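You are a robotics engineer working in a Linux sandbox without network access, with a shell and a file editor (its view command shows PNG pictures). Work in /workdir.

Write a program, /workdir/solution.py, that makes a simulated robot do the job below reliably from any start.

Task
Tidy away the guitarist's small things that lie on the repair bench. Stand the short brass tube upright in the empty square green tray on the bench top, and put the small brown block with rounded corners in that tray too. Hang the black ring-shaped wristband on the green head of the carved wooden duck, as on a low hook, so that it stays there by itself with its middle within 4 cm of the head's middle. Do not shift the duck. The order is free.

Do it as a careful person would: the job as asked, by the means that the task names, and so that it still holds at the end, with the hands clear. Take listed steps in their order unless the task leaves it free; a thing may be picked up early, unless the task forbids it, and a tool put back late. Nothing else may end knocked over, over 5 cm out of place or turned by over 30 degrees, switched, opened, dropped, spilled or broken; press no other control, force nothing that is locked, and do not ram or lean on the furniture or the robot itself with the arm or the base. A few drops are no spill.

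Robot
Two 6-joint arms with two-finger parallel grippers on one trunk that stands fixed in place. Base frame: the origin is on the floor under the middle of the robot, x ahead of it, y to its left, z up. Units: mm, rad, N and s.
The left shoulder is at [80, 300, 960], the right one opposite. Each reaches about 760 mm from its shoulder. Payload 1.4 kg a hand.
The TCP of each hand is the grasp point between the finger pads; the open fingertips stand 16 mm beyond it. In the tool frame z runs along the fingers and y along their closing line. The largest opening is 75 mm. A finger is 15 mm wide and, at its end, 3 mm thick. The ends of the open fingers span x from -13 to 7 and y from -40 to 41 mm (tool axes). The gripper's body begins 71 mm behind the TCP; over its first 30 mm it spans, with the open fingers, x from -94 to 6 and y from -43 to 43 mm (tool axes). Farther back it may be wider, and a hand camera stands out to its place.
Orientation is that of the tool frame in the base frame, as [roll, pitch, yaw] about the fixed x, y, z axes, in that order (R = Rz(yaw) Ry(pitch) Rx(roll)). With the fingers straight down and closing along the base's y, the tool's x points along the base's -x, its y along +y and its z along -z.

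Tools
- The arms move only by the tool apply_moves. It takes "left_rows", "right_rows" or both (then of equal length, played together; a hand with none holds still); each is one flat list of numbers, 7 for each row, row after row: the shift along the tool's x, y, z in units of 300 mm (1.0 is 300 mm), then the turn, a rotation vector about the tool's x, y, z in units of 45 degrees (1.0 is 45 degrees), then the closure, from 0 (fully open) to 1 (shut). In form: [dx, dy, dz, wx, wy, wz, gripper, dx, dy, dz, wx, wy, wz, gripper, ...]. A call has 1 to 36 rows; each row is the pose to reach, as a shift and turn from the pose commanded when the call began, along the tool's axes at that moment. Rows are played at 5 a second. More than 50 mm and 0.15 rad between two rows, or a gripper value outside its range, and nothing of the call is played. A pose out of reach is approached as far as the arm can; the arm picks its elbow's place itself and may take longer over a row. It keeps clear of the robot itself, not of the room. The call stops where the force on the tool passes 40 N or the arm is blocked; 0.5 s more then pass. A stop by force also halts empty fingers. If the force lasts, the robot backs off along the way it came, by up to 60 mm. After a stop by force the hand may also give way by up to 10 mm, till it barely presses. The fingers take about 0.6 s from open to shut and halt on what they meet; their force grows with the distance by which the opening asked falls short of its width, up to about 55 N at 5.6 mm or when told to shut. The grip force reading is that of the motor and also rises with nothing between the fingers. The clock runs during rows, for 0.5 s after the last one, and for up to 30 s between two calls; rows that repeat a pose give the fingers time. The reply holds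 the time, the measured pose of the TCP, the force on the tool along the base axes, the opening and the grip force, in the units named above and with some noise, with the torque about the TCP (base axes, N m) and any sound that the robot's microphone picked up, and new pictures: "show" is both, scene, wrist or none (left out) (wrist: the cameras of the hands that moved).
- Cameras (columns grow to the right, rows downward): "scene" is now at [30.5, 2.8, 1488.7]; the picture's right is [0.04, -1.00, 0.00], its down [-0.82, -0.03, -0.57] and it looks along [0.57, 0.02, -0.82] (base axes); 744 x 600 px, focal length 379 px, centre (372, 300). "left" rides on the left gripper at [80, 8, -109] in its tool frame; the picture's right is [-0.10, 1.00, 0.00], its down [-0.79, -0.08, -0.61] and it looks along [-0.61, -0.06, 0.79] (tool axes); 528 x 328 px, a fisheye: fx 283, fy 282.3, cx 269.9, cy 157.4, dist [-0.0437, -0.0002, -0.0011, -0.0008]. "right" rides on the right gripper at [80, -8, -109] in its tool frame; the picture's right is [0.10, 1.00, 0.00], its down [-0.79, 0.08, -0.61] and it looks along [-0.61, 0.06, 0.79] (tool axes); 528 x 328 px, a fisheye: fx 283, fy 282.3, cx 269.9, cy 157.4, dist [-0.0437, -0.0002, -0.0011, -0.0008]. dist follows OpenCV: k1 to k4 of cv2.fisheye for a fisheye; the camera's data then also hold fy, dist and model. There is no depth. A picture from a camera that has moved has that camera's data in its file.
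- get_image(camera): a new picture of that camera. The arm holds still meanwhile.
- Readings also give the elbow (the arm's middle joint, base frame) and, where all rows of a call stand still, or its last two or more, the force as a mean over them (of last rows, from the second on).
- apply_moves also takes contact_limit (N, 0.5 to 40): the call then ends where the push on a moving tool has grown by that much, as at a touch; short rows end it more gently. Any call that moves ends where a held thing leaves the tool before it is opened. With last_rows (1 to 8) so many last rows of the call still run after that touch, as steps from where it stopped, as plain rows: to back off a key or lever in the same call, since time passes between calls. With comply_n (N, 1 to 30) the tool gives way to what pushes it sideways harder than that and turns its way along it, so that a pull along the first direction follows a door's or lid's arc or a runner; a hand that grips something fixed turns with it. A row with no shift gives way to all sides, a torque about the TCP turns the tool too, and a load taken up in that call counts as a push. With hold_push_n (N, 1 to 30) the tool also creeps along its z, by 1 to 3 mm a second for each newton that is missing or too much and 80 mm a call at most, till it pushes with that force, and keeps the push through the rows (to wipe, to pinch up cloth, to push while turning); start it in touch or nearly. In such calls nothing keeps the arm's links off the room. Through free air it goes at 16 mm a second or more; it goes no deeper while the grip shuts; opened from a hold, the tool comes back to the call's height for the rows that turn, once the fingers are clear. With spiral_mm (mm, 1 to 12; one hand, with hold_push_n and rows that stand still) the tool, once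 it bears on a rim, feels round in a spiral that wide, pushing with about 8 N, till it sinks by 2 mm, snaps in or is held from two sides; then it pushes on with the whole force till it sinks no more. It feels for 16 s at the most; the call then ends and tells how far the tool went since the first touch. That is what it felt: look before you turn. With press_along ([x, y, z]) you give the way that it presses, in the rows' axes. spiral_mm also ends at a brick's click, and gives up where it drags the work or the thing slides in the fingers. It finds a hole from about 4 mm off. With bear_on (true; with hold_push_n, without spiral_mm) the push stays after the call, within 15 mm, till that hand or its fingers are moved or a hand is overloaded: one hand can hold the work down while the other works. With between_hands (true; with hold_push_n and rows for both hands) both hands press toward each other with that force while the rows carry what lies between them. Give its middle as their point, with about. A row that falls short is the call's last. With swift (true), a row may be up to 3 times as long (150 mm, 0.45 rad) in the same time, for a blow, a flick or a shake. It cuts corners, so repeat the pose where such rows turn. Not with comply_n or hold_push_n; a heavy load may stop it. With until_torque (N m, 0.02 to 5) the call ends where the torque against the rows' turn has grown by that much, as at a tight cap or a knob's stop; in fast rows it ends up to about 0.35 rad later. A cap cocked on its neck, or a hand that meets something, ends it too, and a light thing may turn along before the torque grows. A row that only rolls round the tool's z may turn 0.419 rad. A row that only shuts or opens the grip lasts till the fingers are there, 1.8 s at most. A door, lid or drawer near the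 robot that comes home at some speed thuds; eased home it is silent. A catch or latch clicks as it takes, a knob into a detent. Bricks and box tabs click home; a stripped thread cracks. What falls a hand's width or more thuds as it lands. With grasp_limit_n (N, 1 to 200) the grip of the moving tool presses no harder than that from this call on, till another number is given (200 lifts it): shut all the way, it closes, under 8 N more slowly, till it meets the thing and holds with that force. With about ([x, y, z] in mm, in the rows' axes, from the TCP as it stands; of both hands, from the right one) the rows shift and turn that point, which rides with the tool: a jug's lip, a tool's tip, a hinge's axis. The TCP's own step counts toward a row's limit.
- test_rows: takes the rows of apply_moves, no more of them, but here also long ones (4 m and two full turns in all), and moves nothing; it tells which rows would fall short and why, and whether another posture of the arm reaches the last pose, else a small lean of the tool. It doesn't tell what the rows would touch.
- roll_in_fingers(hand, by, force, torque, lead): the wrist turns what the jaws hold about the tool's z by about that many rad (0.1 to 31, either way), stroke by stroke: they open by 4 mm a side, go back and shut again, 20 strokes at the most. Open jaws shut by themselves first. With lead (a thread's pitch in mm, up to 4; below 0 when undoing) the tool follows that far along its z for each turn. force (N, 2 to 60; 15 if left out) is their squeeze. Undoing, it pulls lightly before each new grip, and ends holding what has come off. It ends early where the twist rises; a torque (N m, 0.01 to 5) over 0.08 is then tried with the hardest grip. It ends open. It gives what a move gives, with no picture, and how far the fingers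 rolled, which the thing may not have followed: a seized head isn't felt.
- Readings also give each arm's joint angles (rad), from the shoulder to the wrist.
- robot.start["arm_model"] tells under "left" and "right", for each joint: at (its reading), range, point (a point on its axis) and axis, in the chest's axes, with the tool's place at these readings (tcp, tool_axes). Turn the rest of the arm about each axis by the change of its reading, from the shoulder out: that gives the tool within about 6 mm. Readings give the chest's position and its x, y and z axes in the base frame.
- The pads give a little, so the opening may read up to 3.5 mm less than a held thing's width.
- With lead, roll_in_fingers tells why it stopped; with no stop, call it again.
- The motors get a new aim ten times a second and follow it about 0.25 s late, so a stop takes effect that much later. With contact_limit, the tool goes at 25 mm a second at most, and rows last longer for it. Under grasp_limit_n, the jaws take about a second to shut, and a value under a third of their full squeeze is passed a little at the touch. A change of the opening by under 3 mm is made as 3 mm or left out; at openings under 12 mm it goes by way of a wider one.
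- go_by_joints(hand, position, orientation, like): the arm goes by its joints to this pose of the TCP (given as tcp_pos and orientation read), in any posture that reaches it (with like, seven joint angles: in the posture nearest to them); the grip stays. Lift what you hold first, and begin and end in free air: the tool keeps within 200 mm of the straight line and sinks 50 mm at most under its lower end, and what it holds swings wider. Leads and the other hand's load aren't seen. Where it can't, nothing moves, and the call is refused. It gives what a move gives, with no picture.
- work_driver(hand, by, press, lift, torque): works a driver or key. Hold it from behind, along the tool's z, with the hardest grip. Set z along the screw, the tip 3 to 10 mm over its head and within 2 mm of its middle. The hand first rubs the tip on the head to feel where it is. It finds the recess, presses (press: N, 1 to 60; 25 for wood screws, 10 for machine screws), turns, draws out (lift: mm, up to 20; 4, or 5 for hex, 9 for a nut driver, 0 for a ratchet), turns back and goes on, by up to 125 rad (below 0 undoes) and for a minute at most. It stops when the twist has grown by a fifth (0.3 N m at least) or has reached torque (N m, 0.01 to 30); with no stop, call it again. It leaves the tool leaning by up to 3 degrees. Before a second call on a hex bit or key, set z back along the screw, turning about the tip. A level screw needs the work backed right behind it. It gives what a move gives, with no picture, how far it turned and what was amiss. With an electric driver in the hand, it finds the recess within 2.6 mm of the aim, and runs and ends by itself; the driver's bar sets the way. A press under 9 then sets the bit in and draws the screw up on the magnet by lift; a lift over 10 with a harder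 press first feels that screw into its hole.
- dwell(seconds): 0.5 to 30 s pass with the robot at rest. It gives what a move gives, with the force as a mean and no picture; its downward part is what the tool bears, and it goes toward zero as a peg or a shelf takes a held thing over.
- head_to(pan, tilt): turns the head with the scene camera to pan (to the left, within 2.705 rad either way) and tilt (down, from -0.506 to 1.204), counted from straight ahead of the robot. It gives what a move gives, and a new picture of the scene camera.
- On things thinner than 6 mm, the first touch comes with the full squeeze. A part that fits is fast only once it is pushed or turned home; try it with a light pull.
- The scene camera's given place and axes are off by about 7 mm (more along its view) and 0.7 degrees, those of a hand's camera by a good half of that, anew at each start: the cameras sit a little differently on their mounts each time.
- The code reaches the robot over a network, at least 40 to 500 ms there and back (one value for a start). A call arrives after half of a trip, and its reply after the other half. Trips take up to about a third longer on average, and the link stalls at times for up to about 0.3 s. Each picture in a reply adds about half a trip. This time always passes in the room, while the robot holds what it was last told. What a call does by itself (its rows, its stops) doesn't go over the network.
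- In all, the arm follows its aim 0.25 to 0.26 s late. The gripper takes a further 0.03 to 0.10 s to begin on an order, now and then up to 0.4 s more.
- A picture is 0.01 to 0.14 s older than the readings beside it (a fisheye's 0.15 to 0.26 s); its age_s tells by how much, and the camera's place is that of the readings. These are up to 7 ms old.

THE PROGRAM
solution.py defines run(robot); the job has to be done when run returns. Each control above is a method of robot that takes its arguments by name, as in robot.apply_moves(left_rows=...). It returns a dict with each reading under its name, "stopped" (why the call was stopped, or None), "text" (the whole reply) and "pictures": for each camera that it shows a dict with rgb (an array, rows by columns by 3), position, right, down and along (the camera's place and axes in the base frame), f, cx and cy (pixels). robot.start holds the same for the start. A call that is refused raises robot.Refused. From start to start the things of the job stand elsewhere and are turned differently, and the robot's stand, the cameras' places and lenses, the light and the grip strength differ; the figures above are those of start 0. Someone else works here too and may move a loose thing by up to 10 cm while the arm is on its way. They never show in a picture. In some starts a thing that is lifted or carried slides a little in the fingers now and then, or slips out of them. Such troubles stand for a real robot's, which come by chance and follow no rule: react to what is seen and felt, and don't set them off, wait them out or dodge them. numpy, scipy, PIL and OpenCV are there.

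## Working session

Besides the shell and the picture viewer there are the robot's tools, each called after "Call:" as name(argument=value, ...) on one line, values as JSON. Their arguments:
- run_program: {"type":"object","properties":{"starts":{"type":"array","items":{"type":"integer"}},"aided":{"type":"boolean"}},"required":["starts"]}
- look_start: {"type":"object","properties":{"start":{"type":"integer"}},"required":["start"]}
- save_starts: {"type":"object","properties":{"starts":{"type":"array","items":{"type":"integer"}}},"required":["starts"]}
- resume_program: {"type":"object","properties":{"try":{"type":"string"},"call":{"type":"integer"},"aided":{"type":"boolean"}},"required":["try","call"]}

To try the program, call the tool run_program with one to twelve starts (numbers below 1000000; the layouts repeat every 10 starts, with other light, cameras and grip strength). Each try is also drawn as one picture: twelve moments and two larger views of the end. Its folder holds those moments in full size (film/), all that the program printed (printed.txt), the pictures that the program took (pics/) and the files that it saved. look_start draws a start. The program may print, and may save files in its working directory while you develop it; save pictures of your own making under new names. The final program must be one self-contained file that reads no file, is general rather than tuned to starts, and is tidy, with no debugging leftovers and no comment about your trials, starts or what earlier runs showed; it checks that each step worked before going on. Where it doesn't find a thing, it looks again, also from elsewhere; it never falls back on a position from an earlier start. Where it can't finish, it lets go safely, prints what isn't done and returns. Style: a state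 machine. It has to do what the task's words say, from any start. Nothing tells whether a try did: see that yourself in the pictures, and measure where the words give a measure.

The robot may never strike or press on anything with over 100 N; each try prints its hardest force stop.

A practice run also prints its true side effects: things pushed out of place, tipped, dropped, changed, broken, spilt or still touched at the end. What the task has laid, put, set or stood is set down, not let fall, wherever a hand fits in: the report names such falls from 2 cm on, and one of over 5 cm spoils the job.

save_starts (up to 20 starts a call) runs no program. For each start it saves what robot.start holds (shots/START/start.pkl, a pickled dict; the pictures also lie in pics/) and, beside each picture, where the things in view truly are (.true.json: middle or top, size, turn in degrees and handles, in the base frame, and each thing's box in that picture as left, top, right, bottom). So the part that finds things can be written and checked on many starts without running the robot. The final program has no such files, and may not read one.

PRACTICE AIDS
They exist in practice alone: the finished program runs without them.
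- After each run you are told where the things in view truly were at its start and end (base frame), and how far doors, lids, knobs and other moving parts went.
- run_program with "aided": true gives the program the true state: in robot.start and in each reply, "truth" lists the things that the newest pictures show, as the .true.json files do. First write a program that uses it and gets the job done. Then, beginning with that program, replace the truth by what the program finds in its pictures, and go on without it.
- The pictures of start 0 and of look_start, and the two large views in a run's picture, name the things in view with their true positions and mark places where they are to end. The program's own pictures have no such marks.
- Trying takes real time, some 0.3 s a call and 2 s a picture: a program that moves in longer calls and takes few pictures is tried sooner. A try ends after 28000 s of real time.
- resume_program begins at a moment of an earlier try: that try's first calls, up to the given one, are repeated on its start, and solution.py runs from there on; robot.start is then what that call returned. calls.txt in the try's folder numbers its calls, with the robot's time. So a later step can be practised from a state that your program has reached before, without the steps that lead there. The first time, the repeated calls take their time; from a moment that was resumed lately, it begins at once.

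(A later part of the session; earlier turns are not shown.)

```bash
cd /workdir && cat src/d_arm.py src/e_bench.py
```

```text
# ---------------------------------------------------------------- arms

BACKLASH = np.array([2.5, 13.5, 6.5, 4.5, 4.0, 4.0]) / 1000
FLAW_SPREAD = np.r_[np.array([0.7, 0.8, 0.9, 3, 2, 2.5]) * DEG, 10, 10, 3, spread_of(2, 0.3)]
FINE, ROUGH = 2.5, 7.0


class Trouble(Exception):
    """A step did not go as planned."""


def hand_axes(heading, lean):
    """The fingers lean from straight down towards the heading, and close across it."""
    return yawed(heading) @ turn([0, -lean, 0]) @ np.diag([-1.0, 1.0, -1.0])


def ahead(tool):
    """The level direction that a hand is heading in."""
    return unit(np.cross(tool.R[:, 1], UP))


def path(waypoints, pace):
    """Poses along straight lines through the waypoints, at most `pace` mm apart and turning as gently."""
    poses = waypoints[:1]
    for start, goal in zip(waypoints, waypoints[1:]):
        distance, angle = start.gap(goal)
        count = int(max(distance, 250 * angle) / pace) + 1
        poses += [start.toward(goal, step / count) for step in range(1, count + 1)]
    return poses


class Chain:
    """An arm's kinematics as its motors read it, for many postures at once."""

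    def __init__(self, start, side):
        model, chest = start["arm_model"][side], np.array(start["chest position"])
        self.moving = np.ptp(model["range"], axis=1) > 0
        self.zero, self.limits, points, axes = (
            np.array(model[key])[self.moving] for key in ("at", "range", "point", "axis"))
        self.points, self.axes = points + chest, unit(axes)
        self.tool = Pose(model["tcp"] + chest, orthonormal(model["tool_axes"]))

    def forward(self, angles):
        """The tool's positions and axes, and each joint's point and axis."""
        R, shift, points, axes = np.eye(3)[None].repeat(len(angles), 0), 0, [], []
        for point, axis, change in zip(self.points, self.axes, (angles - self.zero).T):
            points.append(R @ point + shift)
            axes.append(R @ axis)
            R = R @ turn(change[:, None] * axis)
            shift = points[-1] - R @ point
        return R @ self.tool.p + shift, R @ self.tool.R, np.stack(points, 1), np.stack(axes, 1)

    def poses(self, postures):
        return list(map(Pose, *self.forward(np.array(postures))[:2]))

    def solve(self, goals, start):
        """For each goal, the joint angles near the start that reach it, and how far they miss."""
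        positions, rotations = np.array([g.p for g in goals]), np.array([g.R for g in goals])
        angles = np.tile(start, (len(goals), 1))
        for _ in range(14):
            p, R, points, axes = self.forward(angles)
            miss = np.c_[(positions - p) / 200, turn_vector(rotations @ R.transpose(0, 2, 1))]
            slope = np.concatenate([np.cross(axes, p[:, None] - points) / 200, axes], 2)
            step = np.linalg.solve(slope @ slope.transpose(0, 2, 1) + 1e-3 * np.eye(6), slope @ miss[..., None])
            angles += step[..., 0] * 0.4 / np.maximum(0.4, abs(step).max(1))
        return angles, length(miss)

    def aims(self, aim, postures):
        """Friction holds each joint back behind its aim, so the aims for a path lead it by that
        much, the way that each joint turns. A joint that sticks keeps up to three times the lead."""
        lead = np.clip(self.solve([aim], postures[0])[0][0] - postures[0], -3 * BACKLASH, 3 * BACKLASH)
        low, high, aims = np.minimum(lead, -BACKLASH), np.maximum(lead, BACKLASH), []
        for before, posture in zip(postures, postures[1:]):
            lead = np.clip(lead + 10 * (posture - before), low, high)
            aims.append(np.clip(posture + lead, *self.limits.T))
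        return self.poses(aims)


class Arm:
    """One hand. `aim` is the tool as commanded, `reading` as read, and `tool` as it truly stands.
    `flaws` tell the last two apart: an offset of each joint, a shift of the whole arm, and a pose
    in the tool frame. `mount` is the camera and `grip` the held thing, both in the tool frame."""

    def __init__(self, robot, side):
        self.robot, self.side = robot, side
        self.outward = 1 if side == "left" else -1
        self.chain = Chain(robot.start, side)
        self.flaws, self.covariance = np.zeros(15), np.diag(FLAW_SPREAD ** 2)
        self.closure, self.held, self.grip, self.held_width = 0.0, None, None, 0.0
        self.note(robot.start)
        self.aim, self.sighted, self.mount = self.reading, self.reading, None

    def note(self, reply):
        axes = Rotation.from_euler("xyz", reply[f"{self.side}_orientation"]).as_matrix()
        self.reading = Pose(reply[f"{self.side}_tcp_pos"], axes)
        self.opening = reply[f"{self.side}_grip_width"]
        angles = np.array(reply[f"{self.side}_joint angles"])[self.chain.moving]
        self.angles = self.chain.solve([self.reading], angles)[0][0]

    @property
    def slack(self):
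        return Pose(self.flaws[9:12], turn(self.flaws[12:]))

    @property
    def tool(self):
        return self.chain.poses([self.angles + self.flaws[:6]])[0].shifted(self.flaws[6:9]) @ self.slack

    @property
    def slipped(self):
        return self.held is not None and self.opening < 0.45 * self.held_width

    @property
    def load(self):
        return self.grip(SHAPES[self.held].corners) if self.held else NOTHING

    def heading(self, point):
        x, y, _ = point - self.chain.points[0]
        return np.arctan2(y, x)

    def postures(self, goals, start):
        """The joints' readings with the tool truly at each goal, and how far they miss."""
        unslack = self.slack.inverse()
        angles, miss = self.chain.solve([goal.shifted(-self.flaws[6:9]) @ unslack for goal in goals], start)
        return angles - self.flaws[:6], miss

    def spare(self, goals):
        """For each goal, how far the joints stay from their limits and from a stretched elbow;
        negative where it is out of reach."""
        angles, miss = self.postures(goals, self.chain.zero)
        spare = np.minimum(angles - self.chain.limits[:, 0], self.chain.limits[:, 1] - angles)
        spare[:, 2] = (angles[:, 2] - 0.4) / 2
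        return spare.min(1) - 10 * miss

    def bulk(self):
        """Solids round the links and the hand, with room to spare."""
        ball, tool = ellipsoid([1, 1, 1], 8), self.tool
        shoulder, elbow, wrist, hand = self.chain.forward(self.angles[None])[2][0, 1:5]
        fingers = [pose(FINGER) for pose in finger_poses(OPEN + 20)]
        pieces = ([shoulder + 60 * ball, elbow + 95 * ball], [elbow + 95 * ball, wrist + 55 * ball],
                  [wrist + 55 * ball, hand + 65 * ball, tool(PALM)],
                  [tool(points) for points in [PALM, 45 * ball, self.load, *fingers]],
                  [tool(25 * ball + [x, 0, -116]) for x in (0, 90)])
        return [Solid(np.concatenate(piece)) for piece in pieces]

    def doubt(self):
        """The spread of the camera's pose, which grows with the way since the last sighting."""
        distance, angle = self.sighted.gap(self.reading)
        way = min(distance + 3 * angle / DEG, 450)
        return spread_of(1 + 0.015 * way, 0.2 + 0.004 * way)

    def sight(self, camera):
        """Shares out among the flaws, as a Kalman filter does, where the camera truly is."""
        seen = camera @ self.mount.inverse()
        p, R, points, axes = (each[0] for each in self.chain.forward(self.angles[None] + self.flaws[:6]))
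        slope = np.c_[np.c_[np.cross(axes, p - points), axes].T, np.eye(6, 3), np.kron(np.eye(2), R)]
        self.covariance[9:, 9:] += np.diag((spread_of(1, 0.15) + 0.2 * self.doubt()) ** 2)
        gain = self.covariance @ slope.T @ np.linalg.inv(slope @ self.covariance @ slope.T)
        self.covariance -= gain @ slope @ self.covariance
        for _ in range(3):
            self.flaws += gain @ np.r_[seen.p - self.tool.p, turn_vector(seen.R @ self.tool.R.T)]
        self.sighted = self.reading

    def play(self, aims, **options):
        steps = [self.aim.inverse() @ aim for aim in aims]
        rows = [float(x) for step in steps for x in (*step.p / 300, *turn_vector(step.R) / (45 * DEG), self.closure)]
        reply = self.robot.apply_moves(**{f"{self.side}_rows": rows}, **options)
        self.note(reply)
        self.aim = self.reading if reply["stopped"] else aims[-1]
        if self.slipped:
            raise Trouble(f"the {self.held} slipped out of the fingers")
        if reply["stopped"]:
            raise Trouble(f"the {self.side} hand was stopped: {reply['stopped']}")
        return reply

    def move(self, goals, pace):
        """Goes through the goals on straight lines, at most `pace` mm a row."""
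        aims = self.chain.aims(self.aim, self.postures(path([self.tool] + goals, pace), self.angles)[0])
        aims = path([self.aim] + aims + aims[-1:], 35)[1:]
        for first in range(0, len(aims), 36):
            self.play(aims[first:first + 36])

    def go(self, goal, tolerance):
        """Closes in on the goal till the readings agree."""
        for _ in range(3):
            distance, angle = self.tool.gap(goal)
            if distance > tolerance or angle > 0.008 * tolerance:
                self.move([goal], 3.5 * tolerance)
        if self.tool.gap(goal)[0] > tolerance + 6:
            raise Trouble(f"the {self.side} hand does not get to its place")

    def lower(self, goal):
        """Lowers the held thing in short steps, till it is at the goal or comes to rest sooner.
        The soft joints bear only lightly on it."""
        heights = [np.inf, np.inf, self.tool.p[2]]
        while goal.p[2] + 1 < heights[-1] < heights[-3] - 3:
            share = min(1, 14 / (heights[-1] - goal.p[2] + 2))
            self.move([self.tool.toward(goal.shifted(-2 * UP), share)], 6)
            heights.append(self.tool.p[2])

    def set_opening(self, opening, **options):
        self.closure = float(1 - min(opening, OPEN) / OPEN)
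        self.play([self.aim] * 5, **options)

    def pictures(self, show):
        return self.play([self.aim], show=show)["pictures"]


# ---------------------------------------------------------------- the bench

GONE, SEEN, HELD, SURE = 0.2, 0.3, 0.4, 0.5


def hanging(roll, pitch=30, height=-12):
    """A pose of the band round the duck's head; it usually rests on the bill, its back down."""
    return Pose([-2, -0.2 * roll, height], turn(np.array([roll, pitch, 0]) * DEG))


class Bench:
    """Where the things are. A lost thing keeps its last pose as an obstacle till it is found."""

    def __init__(self):
        self.poses, self.lost, self.front = {}, set(SHAPES), None

    def placed(self, but=()):
        return [(SHAPES[name], pose) for name, pose in self.poses.items() if name not in but]

    def ground(self, points):
        if "tray" not in self.poses:
            return BENCH
        return BENCH + TRAY_FLOOR * (abs(self.poses["tray"].inverse()(points)[..., :2]).max(-1) < TRAY_INNER)

    def clearance(self, clouds, but=()):
        """For each cloud of points, its distance from the things, up to 50 mm."""
        room = np.full(clouds.shape[:-1], 50.0)
        for shape, pose in self.placed(but):
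            local = pose.inverse()(clouds)
            near = ((local > shape.corners.min(0) - 50) & (local < shape.corners.max(0) + 50)).all(-1)
            room[near] = np.min([room[near]] + [solid.distance(local[near]) for solid in shape.solids], axis=0)
        return room.min(-1)

    def done(self, name):
        if self.lost & {name, DESTINATION[name]} or name not in self.poses:
            return False
        pose = self.poses[name]
        if name == "band":
            local = self.poses["duck"].inverse() @ pose
            return length(local.p) < 30 and abs(local.p[:2]).max() < 20
        return self.ground(pose.p) > BENCH and (name == "block" or abs(pose.R[2, 2]) > 0.98)

    def find_front(self, view):
        """The top begins at the first row across it that is mostly wood."""
        rows = np.arange(320, 520, 6)
        wood = sample(view.colours["wood"], view.project(grid(rows, np.arange(-220, 220, 5), [BENCH])))
        self.front = rows[(wood.reshape(len(rows), -1).mean(1) > 0.6).argmax()]

    @staticmethod
    def spread(name, pose, distance):
        """How far a thing may be from its pose: one that rests only slides and turns."""
        if name == "band" and pose.p[2] > BENCH + 2 * BAND_WIDTH:
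            return spread_of(min(distance, 4), 11)
        is_round = name in ("band", "tube") and abs(pose.R[2, 2]) > 0.9
        return np.array([distance, distance, 0, 0, 0, 0 if is_round else 0.025 * distance])

    def guesses(self, view, name):
        """Lists of poses that a thing may have in a picture, the likeliest list first. Places
        that the camera sees at a flat angle are left out."""
        shape = SHAPES[name]
        places = grid(self.front + np.arange(0, 310, 4), np.arange(-480, 480, 4), [BENCH])
        places = places[unit(view.camera.p - places)[:, 2] > 0.45]
        places[:, 2] = BENCH if name in ("tray", "duck") else self.ground(places)
        for height, axes, yaws in shape.rests:
            rotations = yawed(yaws) @ axes
            spots = view.spots(shape, places + height * UP, rotations, self.placed(self.lost | {name}), 4)
            yield [Pose(spot, R) for spot in spots for R in rotations]
        if name == "band" and "duck" not in self.lost:
            yield [self.poses["duck"] @ hanging(roll, *lie)
                   for roll in (-20, 0, 20) for lie in ((30, -12), (20, 0), (-15, 8))]

    def search(self, view, name):
        """The best match of a thing anywhere in a picture."""
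        shape, but = SHAPES[name], self.lost | {name}
        best, handicap = Match(None, 0, 0), 0
        for poses in self.guesses(view, name):
            for pose in poses:
                item = shape, pose, self.spread(name, pose, 12)
                _, (match,) = view.fit(view.camera, [item], others=self.placed(but), rounds=4)
                match.quality *= ramp(view.likeness(shape, match.pose, self.placed(but)), 0.25, 0.55)
                if (match.quality > best.quality + handicap and match.visible > 0.3
                        and self.clearance(match.pose(shape.probes[0][1]), but) > -8):
                    best, handicap = match, 0
            if best.quality > 0.75:
                break
            handicap = 0.05
        return best

    def match(self, view, camera_spread, distances):
        """Fits the camera and the things to a picture; `distances` tells how far some things may
        be off. Gives camera and matches."""
        items = {name: (SHAPES[name], pose, self.spread(name, pose, distances.get(name, 2)))
                 for name, pose in self.poses.items() if name not in self.lost}
        if not items:
            return view.camera, {}
        camera, matches = view.fit(view.camera, list(items.values()), camera_spread)
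        return camera, dict(zip(items, matches))

    def check(self, view, camera_spread, distances):
        """The same, but things that are clearly not at their places count as lost."""
        camera, matches = self.match(view, camera_spread, distances)
        gone = {name for name, match in matches.items() if match.visible > 0.5 and match.quality < GONE}
        self.lost |= gone
        return self.check(view, camera_spread, distances) if gone else (camera, matches)

    def track(self, view, camera_spread, distances):
        """Brings the view's camera and the things' poses up to date. Gives the matches taken."""
        view.camera, matches = self.check(view, camera_spread, distances)
        shown = {name: match for name, match in matches.items()
                 if match.visible > 0.2 and match.quality > (SEEN if name in distances else SURE)}
        self.poses.update({name: match.pose for name, match in shown.items()})
        return shown

    def seek(self, view, name, least):
        """Moves a thing to its best match in the picture, if that is good enough."""
        match = self.search(view, name)
        if match.quality > least:
            self.poses[name] = match.pose
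            self.lost.discard(name)
        return match.quality > least

    def explore(self, view, camera_spread, wanted):
        """Searches the whole picture for those wanted things that tracking is not sure of."""
        distances = dict.fromkeys(wanted, 8)
        _, matches = self.check(view, camera_spread, distances)
        self.track(view, camera_spread, distances)
        for name in [name for name in SHAPES if name in wanted]:
            here = matches.get(name, Match(None, 0, 0))
            if here.quality < SURE + 0.1 or here.visible < 0.3:
                least = SURE - 0.05 if name in self.lost else max(SURE, here.quality + 0.1)
                if not self.seek(view, name, least) and here.quality < SEEN + 0.05 and here.visible > 0.3:
                    self.lost.add(name)
        return self.track(view, camera_spread, distances)
```

```bash
cd /workdir && cat src/f_plan.py
```

```text
# ---------------------------------------------------------------- planning

class Plan:
    """Tool poses to go through, the thing that they relate to, the width to hold, and the
    fingers' opening before or after the hold."""

    def __init__(self, stations, anchor, width, margin, risk, kind=None):
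        self.stations, self.anchor, self.risk, self.kind = stations, anchor, risk, kind
        self.width, self.opening = width, min(OPEN, width + margin)


def between(stations, steps):
    return [a.toward(b, i / steps) for a, b in zip(stations, stations[1:]) for i in range(steps)] + stations[-1:]


def levelled(axes, up):
    """The axes turned the shortest way that makes their direction `up` point up."""
    now = axes @ up
    return turn(unit(np.cross(now, UP)) * np.arccos(np.clip(now[2], -1, 1))) @ axes


def nearest_axis(axes, direction):
    both = np.r_[axes, -axes]
    return both[(both @ direction).argmax()]


def cheapest_way(costs, changes):
    """One column for each row of costs, with the least sum; `changes` is the cost between columns."""
    total, origins = costs[0], []
    for row in costs[1:]:
        options = total[:, None] + changes
        origins.append(options.argmin(0))
        total = options.min(0) + row
    choices = [total.argmin()]
    for origin in origins[::-1]:
        choices.append(origin[choices[-1]])
    return choices[::-1]


def lies(name, pose):
    return name == "tube" and abs(pose.R[2, 2]) < 0.7


class Planner:
    """Tries many ways for a hand, and rates each by its nearness to things, to joint limits and
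    to the ends of plans that have failed."""

    def __init__(self, bench, arms):
        self.bench, self.arms, self.failures = bench, arms, []

    def risks(self, arm, paths, opening, load=NOTHING, but=(), scale=6.0):
        """One number for each path of tool poses; infinite where it is blocked or out of reach."""
        spare = arm.spare([pose for path in paths for pose in path]).reshape(len(paths), -1).min(1)
        risks, fit = np.full(len(paths), np.inf), np.flatnonzero(spare > 0.02)
        if len(fit):
            hand = np.concatenate([HAND_BODY] + [pose(FINGER_EDGES) for pose in finger_poses(opening)])
            clouds = np.array([[pose(np.r_[hand, load]) for pose in paths[i]] for i in fit])
            room = self.bench.clearance(clouds, but).min(1)
            heights = clouds[:, :, :len(hand), 2].min(1) - BENCH
            body = heights[:, :len(HAND_BODY)].min(1)
            risk = np.exp(-room / scale) + 0.5 * np.exp(-body / 5) + 0.5 * np.exp(-spare[fit] / 0.08)
            risks[fit] = np.where((room > 3) & (body > 2) & (heights.min(1) > 0), risk, np.inf)
        return risks

    def rated(self, arm, plans, load=NOTHING, but=()):
        """The plans that can be done, the safest first."""
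        for opening in {plan.opening for plan in plans}:
            group = [plan for plan in plans if plan.opening == opening]
            paths = [between(plan.stations, 2) for plan in group]
            for plan, risk in zip(group, self.risks(arm, paths, opening, load, but)):
                plan.risk += risk
        plans = [plan for plan in plans if plan.risk < np.inf]
        for plan in plans:
            for distance, angle in map(plan.stations[-1].gap, self.failures):
                plan.risk += 0.3 * np.exp(-distance / 25 - angle / 0.3)
        return sorted(plans, key=lambda plan: plan.risk)

    def route(self, arm, goal):
        """Waypoints from above the hand to above the goal, turning whichever way the wrist can.
        An empty hand goes high. A load stays low, where a slip does least harm, as long as it is
        known where everything is."""
        def raised(pose, level):
            rise, across = level - pose.p[2], yawed(arm.heading(pose.p))[:, 1]
            return pose.shifted(rise * UP).turned(-0.15 * DEG * max(0, rise) * across)

        start, low = arm.tool, arm.held and not self.bench.lost
        berth = 9 if DESTINATION.get(arm.held) == "tray" else 14
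        ends = np.array([start.p[2], goal.p[2]])
        levels = np.unique(np.maximum(np.r_[ends, BENCH + np.arange(70, 191, 12)], ends.min()))
        rises = levels - levels[:, None]
        short = turn_vector(goal.R @ start.R.T)
        for rotation in (short, short - 2 * np.pi * unit(short)):
            shares = np.linspace(0, 1, 2 + int(max(length(goal.p - start.p), 250 * length(rotation)) / 20))
            way = [start.shifted(share * (goal.p - start.p)).turned(share * rotation) for share in shares]
            paths = [[raised(pose, level)] for pose in way for level in levels]
            risks = self.risks(arm, paths, arm.opening, arm.load, scale=berth).reshape(len(way), -1)
            costs = maximum_filter1d(risks, 3, axis=0) + levels / (300 if low else -350)
            costs[[0, -1]] += np.where(levels < ends[:, None], np.inf, 0)
            if (costs.min(1) < np.inf).all():
                choices = cheapest_way(costs, rises ** 2 / 3e4 + np.maximum(0, -rises) / 40)
                return [raised(pose, level) for pose, level in zip(way, levels[choices])]
        raise Trouble(f"there is no free way for the {arm.side} hand")

    def holds(self, arm, name):
        """Ways to take a thing: its kind, heading, the point between the pads and the width there."""
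        pose = self.bench.poses[name]
        headings = arm.heading(pose.p) + np.arange(-75, 76, 15) * DEG
        if name == "band":
            for heading in headings:
                for side in (-1, 1):
                    yield side, heading, pose.p + side * BAND_MIDDLE * yawed(heading)[:, 1], BAND_PINCH
        elif name == "tube" and not lies(name, pose):
            for heading in headings:
                yield 0, heading, pose.p + TUBE_HOLD * UP, 2 * TUBE_RADIUS
        else:
            for index, width in enumerate(np.ptp(SHAPES[name].corners, axis=0).round()):
                for side in (-1, 1) if abs(pose.R[2, index]) < 0.5 else ():
                    forward = side * unit(np.cross(pose.R[:, index], UP))
                    offset = TUBE_HOLD if name == "tube" and index < 2 else 0
                    yield (index, side), np.arctan2(forward[1], forward[0]), pose.p + offset * forward, width

    def picks(self, arm, name):
        """The safest pick for each kind of hold and each lean of the hand; leaning back, it can
        stand up a lying tube. The duck, which must not be shifted, gets a wide berth."""
        plans, pose, duck = [], self.bench.poses[name], self.bench.poses.get("duck", ORIGIN)
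        lowest = 0.7 * self.bench.ground(pose.p) + 0.3 * pose.p[2]
        for kind, heading, point, width in self.holds(arm, name):
            for lean in [*range(0, 62, 4), *([-32, -36, -40] if lies(name, pose) else [])]:
                axes = hand_axes(heading, lean * DEG)
                tips = (point + FINGER_EDGES @ axes.T)[:, 2].min()
                back = -axes[:, 2] * [1, 1, 0]
                tool = Pose(point + max(0, lowest - tips) * (UP + 0.8 * back), axes)
                stations = [tool.shifted(70 * UP + 45 * back), tool.shifted(25 * UP), tool]
                risk = 0.2 * (1 - np.cos(heading - arm.heading(point)))
                risk += 0.3 * ramp(-length(tool(PALM.mean(0)) - duck.p), -260, -100)
                plans += [Plan(stations, name, width, margin, risk, (kind, lean)) for margin in (30, 14)]
        return list({plan.kind: plan for plan in self.rated(arm, plans)[::-1]}.values())

    def settings(self, arm, name, grip, up, spots, swings):
        """Tool poses that rest the held thing on the spots, with its direction `up` pointing up."""
        level = levelled(hand_axes(0, np.arctan2(-up[0], -up[2])), up)
        depth = (grip(SHAPES[name].corners) @ up).min()
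        for spot in spots:
            for swing in swings:
                axes = yawed(arm.heading(spot) + swing * DEG) @ level
                yield Pose((spot - axes @ grip.p) * [1, 1, 0] + (self.bench.ground(spot) - depth) * UP, axes)

    def into_tray(self, arm, name, grip, width):
        """The first thing leaves room for the second: the block on the far side, the tube in a corner."""
        tray, plans = self.bench.poses["tray"], []
        first = not any(self.bench.done(other) for other in ("block", "tube"))
        up = nearest_axis(grip.R.T[2:] if name == "tube" else grip.R.T, USUAL_UP)
        steps = [-33, -23, 0, 23, 33] if name == "tube" else [-30, -17, 0, 17, 30]
        for tool in self.settings(arm, name, grip, up, tray(grid(steps, steps, [0])), (-30, -15, 0, 15, 30)):
            stations, spoke = [tool.shifted(rise * UP) for rise in (TRAY_HEIGHT + 25, 26, 0)], tool(grip.p) - tray.p
            crowding = 0.02 * (47 - length(spoke[:2])) if name == "tube" else 0.006 * (40 - spoke @ ahead(tool))
            plans += [Plan(stations, "tray", width, margin, first * crowding + 1 / margin) for margin in (20, 10)]
        return self.rated(arm, plans, grip(SHAPES[name].corners), [name])

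    def onto_duck(self, arm, name, grip, width):
        """The band is lowered along its axis, its back first, till its front meets the bill."""
        plans = []
        upright = grip if grip.R[:, 2] @ USUAL_UP > 0 else grip @ ORIGIN.turned([np.pi, 0, 0])
        across = np.arctan2(-upright.R[1, 0], upright.R[1, 1])
        for tilt in range(0, 27, 2):
            slope = self.bench.poses["duck"] @ Pose([2, 0, 0], turn([0, tilt * DEG, 0]))
            for swing in range(-45, 46, 15):
                hand = ORIGIN.turned((swing * DEG - across) * UP) @ upright.inverse()
                stations = [slope @ hand.shifted([0, 2.5 * np.sign(hand.p[1]), height])
                            for height in (46, 28, 5 - 0.45 * tilt)]
                plans.append(Plan(stations, "duck", BAND_PINCH, 9, 0.03 * (26 - tilt)))
        return self.rated(arm, plans, but=[name])

    def onto_bench(self, arm, name, grip, width):
        """A free place from which the arm nearest to the thing's destination can take it well."""
        destination = self.bench.poses.get(DESTINATION[name], arm.tool).p
        finisher = min(self.arms, key=lambda each: length(each.chain.points[0] - destination))
        up, plans = nearest_axis(grip.R.T, USUAL_UP), []
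        spots = grid(range(self.bench.front + 45, 600, 40), range(-330, 340, 55), [BENCH])
        for tool in self.settings(arm, name, grip, up, spots, range(-90, 91, 30)):
            pose = tool @ grip
            spoke = (pose.p - finisher.chain.points[0]) * [1, 1, 0]
            awkward = ((length(spoke) - 420) / 200) ** 2 + lies(name, pose) * 2 * (unit(spoke) @ pose.R[:, 2]) ** 2
            awkward += np.exp(-self.bench.clearance(pose.p[None] + 20 * UP, [name]) / 25) + (arm is not finisher)
            if self.bench.ground(pose.p) == BENCH:
                plans.append(Plan([tool.shifted(rise * UP) for rise in (60, 30, 0)], None, width, 16, awkward))
        return self.rated(arm, plans, grip(SHAPES[name].corners), [name])

    def places(self, arm, name, grip, width, direct):
        method = self.onto_bench if not direct else self.onto_duck if name == "band" else self.into_tray
        return method(arm, name, grip, width)

    def transfer(self, name, direct):
        """The pick that, with its best place, is the safest way to move a thing: risk, arm, pick."""
        best = np.inf, None, None
        picks = [(arm, pick) for arm in self.arms for pick in self.picks(arm, name)]
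        for arm, pick in sorted(picks, key=lambda each: each[1].risk):
            if pick.risk < best[0] - 0.1:
                grip = pick.stations[-1].inverse() @ self.bench.poses[name]
                for place in self.places(arm, name, grip, pick.width, direct)[:1]:
                    best = min(best, (pick.risk + place.risk, arm, pick), key=lambda each: each[0])
        return best
```

```bash
cd /workdir && cat src/g_job.py; cat w/log.py w/force.py w/mk.sh
```

```text
# ---------------------------------------------------------------- the job

GRIP_FORCE = 30
HEAD_POSES = ((0.0, 0.9), (0.3, 0.8), (-0.3, 0.8))
SWINGS = (25, 0, 45)
SCENE_SPREAD = spread_of(5, 0.5)
MOST_EFFORT = 150
UNDONE = {"block": "the block is not in the tray", "tube": "the tube does not stand in the tray",
          "band": "the wristband does not hang on the duck's head"}


class Job:
    """The state machine. Each state is a method that returns the next one. States and setbacks
    count as effort; after too much of it, a held thing is put down and the job ends."""

    def __init__(self, robot):
        self.robot = robot
        self.arms = [Arm(robot, "right"), Arm(robot, "left")]
        self.bench = Bench()
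        self.planner = Planner(self.bench, self.arms)
        self.arm, self.name, self.plan = self.arms[0], None, None
        self.trail, self.surveyed, self.effort, self.tries = [], False, 0, 0

    def run(self):
        state = self.survey
        while state and self.effort < MOST_EFFORT + 45:
            self.effort += 1
            try:
                state = state()
            except (Trouble, self.robot.Refused) as trouble:
                print(f"{state.__name__}: {trouble}")
                self.effort += 5
                state = self.recover if self.effort < MOST_EFFORT + 25 else self.abandon
        undone = [text for name, text in UNDONE.items() if not self.bench.done(name)]
        print("Not done: " + "; ".join(undone) if undone else "Done.")

    # ---- states

    def survey(self):
        """Looks over the bench with the head, and with the hands for what that does not show."""
        if self.arm.held and self.scan(HEAD_POSES[:1]):
            return self.carry
        for arm in self.arms:
            self.park(arm)
        self.scan(HEAD_POSES)
        for arm, swing in [(arm, swing) for swing in SWINGS for arm in self.arms]:
            if self.bench.lost and not arm.held:
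                self.overlook(arm, swing)
                self.park(arm)
        self.surveyed = not self.arm.held
        return self.carry if self.arm.held else self.choose

    def choose(self):
        """Decides on the next thing and the hand for it; a detour by the bench is the last resort."""
        names = [name for name, destination in DESTINATION.items() if self.effort < MOST_EFFORT
                 and not self.bench.done(name) and not self.bench.lost & {name, destination}]
        if not self.surveyed and (self.bench.lost or not names):
            return self.survey
        for direct in (True, False):
            options = []
            for name in names:
                risk, arm, pick = self.planner.transfer(name, direct)
                options += [(risk + 0.15 * len(options), name, arm, pick)] if pick else []
                if risk < 0.9:
                    break
            if options:
                _, self.name, self.arm, self.plan = min(options, key=lambda each: each[0])
                return self.approach
        return None if self.surveyed else self.survey

    def approach(self):
        self.surveyed = False
        for arm in self.arms:
            if arm is not self.arm:
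                self.park(arm)
        if self.arm.mount is None:
            if not any(self.overlook(self.arm, swing) for swing in SWINGS):
                raise Trouble(f"the {self.arm.side} hand's camera does not show the things")
            return self.choose
        self.arm.set_opening(self.plan.opening)
        return self.grasp if self.follow(self.plan) else self.choose

    def grasp(self):
        arm, width = self.arm, self.plan.width
        arm.set_opening(0, grasp_limit_n=GRIP_FORCE)
        if not max(1.5, width - 6) < arm.opening < width + 6:
            raise Trouble(f"the fingers closed to {arm.opening:.0f} mm on the {self.name}")
        arm.grip = arm.tool.inverse() @ self.bench.poses.pop(self.name)
        arm.grip.p[1] = np.sign(arm.grip.p[1]) * BAND_MIDDLE if self.name == "band" else 0
        arm.held, arm.held_width, self.tries = self.name, arm.opening, 0
        return self.lift

    def lift(self):
        """Lifts the thing a little. One that slides far in the fingers is put back, to be taken anew."""
        arm, grip = self.arm, self.arm.grip
        arm.go(arm.tool.shifted(30 * UP), ROUGH)
        self.look()
        return self.carry if length(arm.grip.p - grip.p) < 10 else self.put_back

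    def put_back(self):
        self.put_down()
        return self.release

    def carry(self):
        """Takes the held thing to its destination or, failing that, to a free place."""
        arm = self.arm
        self.tries += 1
        direct = self.tries < 5 and self.effort < MOST_EFFORT and DESTINATION[arm.held] not in self.bench.lost
        load = arm, arm.held, arm.grip, arm.held_width
        plans = (direct and self.planner.places(*load, True)) or self.planner.places(*load, False)
        if not plans and self.tries == 1:
            self.planner.failures.append(self.plan.stations[-1])
            return self.put_back
        if not plans:
            raise Trouble(f"there is no place for the {arm.held}")
        self.plan = plans[0]
        return self.release if self.follow(self.plan) else self.carry

    def release(self):
        arm, name = self.arm, self.arm.held
        pose = arm.tool @ arm.grip
        if self.plan.anchor == "duck":
            pose = self.bench.poses["duck"] @ hanging(0)
        else:
            pose.R = levelled(pose.R, nearest_axis(np.eye(3), pose.R[2]))
            pose.p[2] += self.bench.ground(pose.p) - pose(SHAPES[name].corners)[:, 2].min()
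        if self.plan.anchor is None:
            self.planner.failures.append(arm.tool)
        self.bench.poses[name], arm.held = pose, None
        arm.set_opening(self.plan.opening)
        self.withdraw()
        self.look(name)
        return self.choose

    def recover(self):
        """Takes the hand back into free air, and looks at the bench anew."""
        arm = self.arm
        if self.plan:
            self.planner.failures.append(self.plan.stations[-1])
        arm.note(self.robot.dwell(seconds=1))
        if arm.slipped:
            self.bench.lost.add(arm.held)
            arm.held = None
        if not arm.held and arm.closure == 1:
            arm.set_opening(arm.opening + 14)
        self.withdraw()
        return self.survey

    def abandon(self):
        """The last resort: lowers a held thing till it rests on something, lets go and rises."""
        arm = self.arm
        if arm.held:
            self.put_down()
            arm.held = None
            arm.set_opening(arm.opening + 14)
        arm.go(arm.tool.shifted(80 * UP), ROUGH)

    # ---- looking

    def scene_view(self, picture):
        view = View(picture, camera_pose(picture))
        view.screens += [(solid, view.camera.inverse()) for arm in self.arms for solid in arm.bulk()]
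        return view

    def scan(self, head_poses):
        """Turns the head till it has shown where everything is, and tells whether it has."""
        for pan, tilt in head_poses:
            view = self.scene_view(self.robot.head_to(pan=pan, tilt=tilt)["pictures"]["scene"])
            if self.bench.front is None:
                self.bench.find_front(view)
            self.bench.explore(view, SCENE_SPREAD, set(SHAPES) - {self.arm.held})
            if not self.bench.lost:
                return True
        return False

    def overlook(self, arm, swing):
        """Looks over the bench from above, and searches for lost things. The fingertips show how
        the camera sits, and the things how the hand stands. Tells whether enough of them show."""
        heading = -arm.outward * swing * DEG
        position = (arm.chain.points[0] + 370 * yawed(heading)[:, 0]) * [1, 1, 0] + (BENCH + 205) * UP
        arm.set_opening(OPEN)
        self.travel(arm, Pose(position, hand_axes(heading, 28 * DEG)))
        picture, mount = arm.pictures("wrist")[arm.side], arm.mount
        view = View(picture, arm.tool @ mount if mount else camera_pose(picture))
        if mount is None:
            view.camera, _ = view.fit(view.camera, [(OPEN_TIPS, arm.tool, np.zeros(6))], spread_of(6, 0.3))
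            mount = arm.tool.inverse() @ view.camera
        view.add_fingers(arm.tool, arm.opening)
        view.aim(self.bench.placed(self.bench.lost))
        view.camera, matches = self.bench.match(view, spread_of(10, 2), {})
        if sum(match.quality > SEEN for match in matches.values()) < (1 if arm.mount else 2):
            return False
        self.bench.explore(view, spread_of(5, 1), set(self.bench.lost))
        arm.mount = mount
        arm.sight(view.camera)
        return True

    def look(self, wanted=None, distance=5, seek=False):
        """Measures the held thing, the things on the bench and the hand's true pose, and checks
        with the head that nothing has been moved. Tells whether the wanted thing shows; with
        `seek`, it is searched for if it does not show well."""
        arm, lost = self.arm, set(self.bench.lost)
        pictures = arm.pictures("both")
        view = View(pictures[arm.side], arm.tool @ arm.mount)
        view.add_fingers(arm.tool, arm.opening)
        if arm.held:
            self.measure_grip(view)
        shown = self.bench.track(view, arm.doubt(), {wanted: distance})
        if shown:
            arm.sight(view.camera)
        quality = shown[wanted].quality if wanted in shown else 0
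        found = seek and quality < SURE and self.bench.seek(view, wanted, SURE + 0.1)
        self.bench.check(self.scene_view(pictures["scene"]), SCENE_SPREAD, dict.fromkeys(SHAPES, 4))
        if self.bench.lost - lost:
            raise Trouble(f"the {min(self.bench.lost - lost)} is not where it was")
        return found or wanted is None or wanted in shown

    def measure_grip(self, view):
        """Finds out whether the held thing has slid down between the pads. Only the band shows
        well how it has turned there."""
        arm, shape, others = self.arm, SHAPES[self.arm.held], self.bench.placed(self.bench.lost)
        pitch, angles = (0.1, [0, -0.35, 0.35]) if arm.held == "band" else (0.02, [0])

        def fitted(drop, angle):
            pose = (arm.tool @ arm.grip.turned([0, angle, 0])).shifted(-drop * UP)
            return view.fit(view.camera, [(shape, pose, np.array([1, 1, 3, pitch, pitch, 0.02]))], others=others)[1][0]

        _, before = view.trace(shape, arm.tool @ arm.grip, view.camera, others, 2)
        if before.visible > 0.55:
            best = fitted(0, 0)
            if best.quality < HELD:
                matches = [fitted(*change) for change in grid(range(-6, 37, 6), angles)]
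                best = max([best] + matches, key=lambda match: match.quality * (match.visible > 0.45))
            if best.quality > max(HELD, before.quality + 0.2):
                arm.grip = arm.tool.inverse() @ best.pose
        view.screens += [(solid, arm.mount.inverse() @ arm.grip) for solid in shape.solids]

    # ---- moving

    def fly_over(self, arm, goal):
        up, *onward = self.planner.route(arm, goal)
        arm.go(up, ROUGH)
        arm.move(onward, 30)

    def travel(self, arm, goal):
        self.fly_over(arm, goal)
        arm.go(goal, ROUGH)

    def park(self, arm):
        """Takes a hand out of the head's view; with a load it stays over the bench."""
        x, y, height = (self.bench.front + 50, 450, 110) if arm.held else (300, 400, 190)
        goal = Pose([x, arm.outward * y, BENCH + height], hand_axes(arm.outward * 22 * DEG, 20 * DEG))
        if arm.tool.gap(goal)[0] > 30:
            self.travel(arm, goal)

    def follow(self, plan):
        """Goes through the stations with a look at each. They follow small changes of the anchor
        and the grip; after a large one the hand withdraws, and the answer is False."""
        def frames():
            return self.bench.poses.get(plan.anchor, ORIGIN), arm.grip if arm.held else ORIGIN

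        def goal(station):
            (anchor_then, grip_then), (anchor_now, grip_now) = planned, frames()
            return anchor_now @ anchor_then.inverse() @ station @ grip_then @ grip_now.inverse()

        def strayed(station):
            distance, angle = station.gap(goal(station))
            return distance > 12 or angle > 8 * DEG

        arm, first, last = self.arm, plan.stations[0], plan.stations[-1]
        planned, self.trail = frames(), []
        self.fly_over(arm, first)
        if arm.tool.p[2] > first.p[2] + 30:
            self.look(plan.anchor, seek=not arm.held)
        if strayed(first):
            return False
        for station in plan.stations[:-1] if arm.held else plan.stations:
            for _ in range(3):
                arm.go(goal(station), ROUGH if station is first else FINE)
                if station is not first:
                    self.look(plan.anchor, 2)
                elif not self.look(plan.anchor, seek=not arm.held):
                    self.bench.lost.add(plan.anchor)
                    raise Trouble(f"the hand's camera does not show the {plan.anchor}")
                if strayed(station):
                    self.withdraw()
                    return False
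                if station is first or arm.tool.gap(goal(station))[0] < FINE + 1:
                    break
            self.trail.append(arm.tool)
        if arm.held:
            arm.lower(goal(last))
        return True

    def put_down(self):
        """Lowers the held thing straight down, till it rests on something."""
        load = self.arm.tool(self.arm.load)
        self.arm.lower(self.arm.tool.shifted((self.bench.ground(load.mean(0)) - load[:, 2].min()) * UP))

    def withdraw(self):
        """Goes back the way that the hand came."""
        trail, self.trail = self.trail, []
        for pose in trail[::-1]:
            if pose.p[2] > self.arm.tool.p[2] + 20:
                self.arm.go(pose, 4.5)


def run(robot):
    Job(robot).run()
# development logging wrapper
import pickle,time,traceback
np.set_printoptions(precision=1,suppress=True,linewidth=200)
LIMIT=globals().get('LIMIT',700)
LOG=open('log.txt','w'); CALLS=open('moves.txt','w'); SNAP=[]; LAST={'t':0,'truth':[],'n':0}
def say(*a): print(f"{LAST['t']:5.0f}",*a,file=LOG,flush=True)
class Spy:
    def __init__(s,r): s._r=r; s.start=r.start; s.Refused=r.Refused; s.n=0
    def __getattr__(s,k):
        f=getattr(s._r,k)
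        def g(**kw):
            rep=f(**kw); s.n+=1; LAST['t']=rep.get('time_s',0); LAST['n']=s.n; LAST['rep']=rep
            if rep.get('pictures'): LAST['truth']=rep.get('truth',[])
            if rep.get('stopped'): say('STOP',f'c{s.n}',rep['stopped'])
            for side in ('left','right'):
                if side+'_rows' in kw:
                    r=np.reshape(kw[side+'_rows'],(-1,7)); R=Rotation.from_euler('xyz',rep[side+'_orientation']).as_matrix()
                    print(s.n,f"{LAST['t']:.0f}",side[0],len(r),'cmd',R@r[-1,:3]*300,'at',rep[side+'_tcp_pos'],'F',rep[side+'_ft_force'],'w',rep[side+'_grip_width'],file=CALLS,flush=True)
            for l in rep['text'].split('\n'):
                if 'sound' in l or 'heard' in l: say('SOUND',f'c{s.n}',l)
            return rep
        return g
def flat(p): return None if p is None else (p.p.copy(),p.R.copy())
def tru(n):
    for t in LAST['truth']:
        if NAMES.get(t['name'])==n and 'centre' in t: return t
_vi=View.__init__; _match=Bench.match; _mg=Job.measure_grip; _search=Bench.search; DEPTH=[0]
def vi(s,picture,camera): _vi(s,picture,camera); s.pic=picture
def match(s,*a):
    r=_match(s,*a); LAST['m']=r[1]; LAST['cam']=r[0]
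    for n,m in r[1].items():
        if m.visible>.5 and m.quality<GONE: say(f'    gone {n} {m.quality:.2f}/{m.visible:.1f}')
    return r
def search(s,view,name):
    m=_search(s,view,name); say(f'    search {name} {m.quality:.2f}/{m.visible:.1f}','' if m.pose is None else f'{m.pose.p} up{m.pose.R[2]}'); return m
def spy(name):
    f=getattr(Bench,name)
    def g(s,view,spread,wanted):
        if DEPTH[0]: return f(s,view,spread,wanted)
        j=LAST['job']; a=LAST.get('arm',j.arm); c0=view.camera; t0=time.process_time(); scene=view.fisheye is None
        SNAP.append(dict(kind=name,pic=view.pic,camera=flat(c0),spread=spread,wanted=list(wanted),poses={n:flat(p) for n,p in s.poses.items()},lost=set(s.lost),opening=a.opening,mount=flat(a.mount),tool=flat(a.tool),held=a.held,grip=flat(a.grip),truth=LAST['truth'],call=LAST['n'],
            screens=[(so.normals,so.offsets,flat(p)) for so,p in view.screens] if scene else []))
        DEPTH[0]=1
        try: r=f(s,view,spread,wanted)
        finally: DEPTH[0]=0
        T=truth(LAST['truth']); c1=LAST['cam']; SNAP[-1].update(after={n:flat(p) for n,p in s.poses.items()},camera_after=flat(c1))
        w=[n for n in wanted if n in s.poses][:1] if len(wanted)==1 else []
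        say(f"  {'watch' if name=='check' else 'scene' if scene else 'look'}#{len(SNAP)-1} c{LAST['n']}",'' if scene else f'd{c1.p-c0.p} {length(turn_vector(c1.R@c0.R.T))/DEG:.1f}',
            ' '.join(f"{n}:{m.quality:.2f}/{m.visible:.1f}" for n,m in LAST['m'].items() if m.visible>.15),'LOST '+','.join(s.lost) if s.lost else '',
            *[f'{n}@{s.poses[n].p}'+(f' e{s.poses[n].p-T[n].p}' if n in T else '') for n in w],f'{time.process_time()-t0:.1f}s'); return r
    setattr(Bench,name,g)
for _n in ('check','track','explore'): spy(_n)
def mg(s,view):
    arm=s.arm; g=arm.grip; _mg(s,view); sc=view.screens; view.screens=sc[:3]
    m=view.trace(SHAPES[arm.held],arm.grip,arm.mount,[(e,arm.tool.inverse()@p) for e,p in s.bench.placed()],2)[1]; W=arm.tool@arm.grip; t=tru(arm.held); view.screens=sc
    say('    grip',arm.grip.p,'SAME' if g is arm.grip else f'd{arm.grip.p-g.p} {turn_vector(arm.grip.R@g.R.T)/DEG}',f'q{m.quality:.2f}/{m.visible:.1f} w{arm.opening} at',W.p,f'tilt{np.arccos(min(1,abs(W.R[2,2])))/DEG:.0f}',(t['centre'],t['tilt']) if t else '')
_ov=Job.overlook
def ov(s,arm,swing):
    LAST['arm']=arm
    try: r=_ov(s,arm,swing)
    finally: del LAST['arm']
    say('  overlook',arm.side,swing,r,'flaws',arm.flaws[:6]/DEG,arm.flaws[6:9],'mount',arm.mount and arm.mount.p); return r
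View.__init__=vi; Bench.match=match; Bench.search=search; Job.measure_grip=mg; Job.overlook=ov
def wrap(name):
    f=getattr(Job,name)
    def g(s):
        if LAST['t']>LIMIT: say('CUT'); return None
        t0=time.process_time(); say(name.upper(),f"c{LAST.get('n')}")
        try: r=f(s)
        except Exception as e: say('  TROUBLE',repr(e)); raise
        p=s.plan
        if name in('choose','carry') and p and r and r.__name__!='survey':
            t=p.stations[-1]; say(f'  plan {s.name} {s.arm.side} {p.anchor} risk {p.risk:.2f} open {p.opening:.0f} at',t.p,f'lean {np.arctan2(t.R[:,2]@ahead(t),-t.R[2,2])/DEG:.0f} head {np.arctan2(*ahead(t)[1::-1])/DEG:.0f} {time.process_time()-t0:.1f}s', 'err' if name=='carry' else '', s.arm.tool.p-t.p if name=='carry' else '')
        return r
    g.__name__=name; setattr(Job,name,g)
for _n in ('survey','choose','approach','grasp','lift','put_back','carry','release','recover','abandon'): wrap(_n)
def run(robot):
    job=Job(Spy(robot)); LAST['job']=job
    try: job.run()
    except Exception: say(traceback.format_exc()); raise
    finally:
        say('END',f'effort {job.effort}',{n:bool(job.bench.done(n)) for n in DESTINATION},[(n,tru(n)['centre'],tru(n)['tilt']) for n in SHAPES if tru(n)]); pickle.dump(SNAP,open('snap.pkl','wb'))
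# forced slips (dev): FORCE = {name: path length in mm from the grasp}
_play=Arm.play; FS={'way':0,'done':set()}; _rng=np.random.default_rng(int(time.time()))
FORCE={n:_rng.uniform(*r) for n,r in FORCE.items()}
def play(s,aims,**o):
    if not s.held: FS['way']=0
    elif s.held in FORCE and s.held not in FS['done']:
        ways=FS['way']+np.cumsum(length(np.diff([s.aim.p]+[a.p for a in aims],axis=0))); FS['way']=ways[-1]
        if ways[-1]>FORCE[s.held]:
            FS['done'].add(s.held); k=int(np.argmax(ways>FORCE[s.held]))+1
            _play(s,aims[:k]); say('FORCED DROP',s.held,s.tool(s.grip.p))
            s.robot.apply_moves(**{s.side+'_rows':[0,0,0,0,0,0,1-(s.opening+10)/75]*4}); s.robot.apply_moves(**{s.side+'_rows':[0,0,0,0,0,0,1]*8})
            aims=[s.aim]
    return _play(s,aims,**o)
Arm.play=play
#!/bin/bash
cd /workdir; cat src/[a-z]_*.py w/fitlib.py "$@" > solution.py
```

```bash
cd /workdir && cut -c1-190 runs/027_start40/log.txt | grep -v "watch#" | head -70
```

```text
    0 SURVEY c0
   12     search tray 0.91/1.0 [ 618.2 -275.6  875. ] up[0. 0. 1.]
   12     search duck 0.72/1.0 [514.1 145.3 965.3] up[0. 0. 1.]
   12     search band 0.77/1.0 [578.9 -45.3 857. ] up[0. 0. 1.]
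   12     search block 0.91/1.0 [ 450.2 -209.3  865. ] up[0. 0. 1.]
   12     search tube 0.85/1.0 [654.7 -62.6 880. ] up[0. 0. 1.]
   12   scene#0 c5  tray:0.91/1.0 duck:0.71/1.0 band:0.76/1.0 block:0.91/1.0 tube:0.85/1.0  2.6s
   12 CHOOSE c5
   12   plan block right block risk 0.18 open 65 at [ 448.8 -208.3  871. ] lean 36 head -45 4.2s  
   12 APPROACH c5
   26   look#1 c9 d[ 0.1 -0.   0.6] 0.1 tray:0.88/1.0 duck:0.64/1.0 band:0.89/1.0 block:0.86/0.5 tube:0.85/1.0  0.3s
   26   overlook right 25 True flaws [-0.3  0.1 -0.1  3.3  1.8  0.9] [ 6.2 -0.6  1.1] mount [  80.    -3.1 -106.3]
   26 CHOOSE c9
   26   plan block right block risk 0.18 open 65 at [ 448.9 -207.3  871. ] lean 36 head -45 4.4s  
   26 APPROACH c9
   38   look#2 c12 d[ 1.  -0.8 -3.6] 0.5 tray:0.91/0.9 tube:0.81/0.6  block@[ 450.9 -209.3  865. ] e[-1.1 -5.3  0. ] 0.1s
   38     search block 0.09/0.5 [715.6  -6.5 865. ] up[0. 0. 1.]
   43   look#4 c14 d[ 0.9  1.7 -1. ] 0.2 tray:0.88/0.9 band:0.91/0.9 block:0.78/1.0 tube:0.67/0.9  block@[ 449.8 -209.4  865. ] e[-2.2 -5.4  0. ] 0.1s
   46     gone block 0.00/1.0
   46   look#6 c16 d[ 0.3  0.1 -0.5] 0.2 tray:0.84/0.8 band:0.80/0.4 tube:0.71/0.9 LOST block block@[ 449.8 -209.4  865. ] e[-53.2 -73.4   0. ] 0.2s
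   46   TROUBLE Trouble('the block is not where it was')
   46 RECOVER c16
   50 SURVEY c18
   57     search block 0.89/1.0 [ 502.9 -143.1  865. ] up[0. 0. 1.]
   57   scene#8 c21  tray:0.92/1.0 duck:0.71/1.0 band:0.76/1.0 block:0.89/1.0 tube:0.84/1.0  1.2s
   57 CHOOSE c21
   57   plan block right block risk 0.14 open 75 at [ 500.8 -145.3  870.6] lean 40 head 43 4.3s  
   57 APPROACH c21
   69   look#9 c24 d[-1.5 -7.4  0.7] 0.8 duck:0.70/1.0 band:0.88/0.5 tube:0.84/0.9  block@[ 503.  -143.4  865. ] e[-0.  -7.4  0. ] 0.1s
   69     search block 0.66/0.7 [569.  -63.3 867.5] up[0. 1. 0.]
   69     gone block 0.16/1.0
   69   TROUBLE Trouble('the block is not where it was')
   69 RECOVER c24
   73 SURVEY c25
   78     search block 0.89/1.0 [ 503.2 -143.4  865. ] up[0. 0. 1.]
   78   scene#11 c27  tray:0.92/1.0 duck:0.72/1.0 band:0.76/1.0 block:0.89/1.0 tube:0.85/1.0  1.0s
   78 CHOOSE c27
   78   plan block right block risk 0.22 open 65 at [ 501.4 -141.7  871. ] lean 36 head -47 3.9s  
   78 APPROACH c27
   91   look#12 c30 d[ 4.  -1.9 -1.5] 0.8 tray:0.92/1.0 tube:0.77/0.6  block@[ 503.3 -143.8  865. ] e[ 0.3 -7.8  0. ] 0.1s
   91     search block 0.45/0.6 [670.1 -10.4 875. ] up[-1.  0.  0.]
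   96   look#14 c32 d[ 1.1  1.  -0.1] 0.1 tray:0.82/0.7 band:0.91/1.0 block:0.72/1.0 tube:0.88/1.0  block@[ 502.4 -143.1  865. ] e[-0.6 -7.1  0. ] 0.1s
  100   look#16 c34 d[-0.5  0.3  0.2] 0.1 tray:0.57/0.5 band:0.89/1.0 block:0.78/1.0 tube:0.80/0.9  block@[ 503.8 -144.7  865. ] e[ 0.8 -8.7  0. ] 0.1s
  104   look#18 c38 d[-0.1 -0.2 -0.2] 0.3 tray:0.46/0.4 band:0.88/0.9 block:0.72/1.0 tube:0.89/0.8  block@[ 502.4 -143.7  865. ] e[-0.6 -7.7  0. ] 0.1s
  107   look#20 c40 d[ 0.4 -1.2  0.2] 0.2 tray:0.48/0.4 band:0.90/1.0 block:0.71/1.0 tube:0.87/0.8  block@[ 501.9 -142.8  865. ] e[-1.1 -6.8  0. ] 0.1s
  107 GRASP c40
  110 LIFT c41
  112     grip [5.1 0.  8. ] SAME q0.65/0.8 w34.3 at [ 500.6 -143.7  893.8] tilt1 ([501.0, -136.0, 894.0], 0)
  112   look#22 c43 d[ 0.7 -0.1 -0.8] 0.2 tray:0.82/0.3 band:0.87/1.0 tube:0.71/0.9  0.1s
  112 CARRY c43
  114 FORCED DROP block [ 524.8 -167.4  944.1]
  120   TROUBLE Trouble('the block slipped out of the fingers')
  120 RECOVER c47
  124 SURVEY c49
  131     search block 0.87/1.0 [ 517.3 -174.2  865. ] up[0. 0. 1.]
  131   scene#24 c52  tray:0.92/1.0 duck:0.72/1.0 band:0.76/1.0 tube:0.85/1.0 block:0.87/1.0  1.0s
  131 CHOOSE c52
  131   plan block right block risk 0.19 open 65 at [ 515.6 -172.7  870.2] lean 44 head -45 3.8s  
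  131 APPROACH c52
  143   look#25 c55 d[-0.1  0.   1.4] 0.1 tray:0.89/0.7  block@[ 517.7 -174.8  865. ] e[-0.3 -7.8  0. ] 0.1s
  143     search block 0.00/0.0 
  147   look#27 c57 d[-0.7  1.  -0.4] 0.3 tray:0.88/0.8 band:0.89/1.0 tube:0.70/0.9 block:0.71/1.0  block@[ 517.7 -174.2  865. ] e[-0.3 -7.2  0. ] 0.1s
  150   look#29 c59 d[-0.5  0.1  1.3] 0.3 tray:0.73/0.4 band:0.86/0.6 tube:0.89/0.8 block:0.72/1.0  block@[ 517.6 -174.6  865. ] e[-0.4 -7.6  0. ] 0.1s
  153   look#31 c61 d[ 0.6 -1.1  0.3] 0.3 tray:0.41/0.3 band:0.80/0.6 tube:0.86/0.8 block:0.74/1.0  block@[ 517.6 -174.2  865. ] e[-0.4 -7.2  0. ] 0.1s
  153 GRASP c61
  156 LIFT c62
  158     grip [-0.   0.   3.2] SAME q0.54/0.9 w34.3 at [ 515.7 -175.4  893.4] tilt0 ([516.0, -168.0, 892.0], 0)
  158   look#33 c64 d[ 0.  -0.3 -1.4] 0.3 tray:0.83/0.4 band:0.84/0.6 tube:0.89/0.8  0.1s
  158 CARRY c64
  166     grip [3.1 0.3 5.9] d[3.1 0.3 2.7] [ 0.7 -3.3  0.4] q0.63/0.9 w34.3 at [ 637.4 -260.7  936.5] tilt3 ([640.0, -250.0, 936.0], 7)
```

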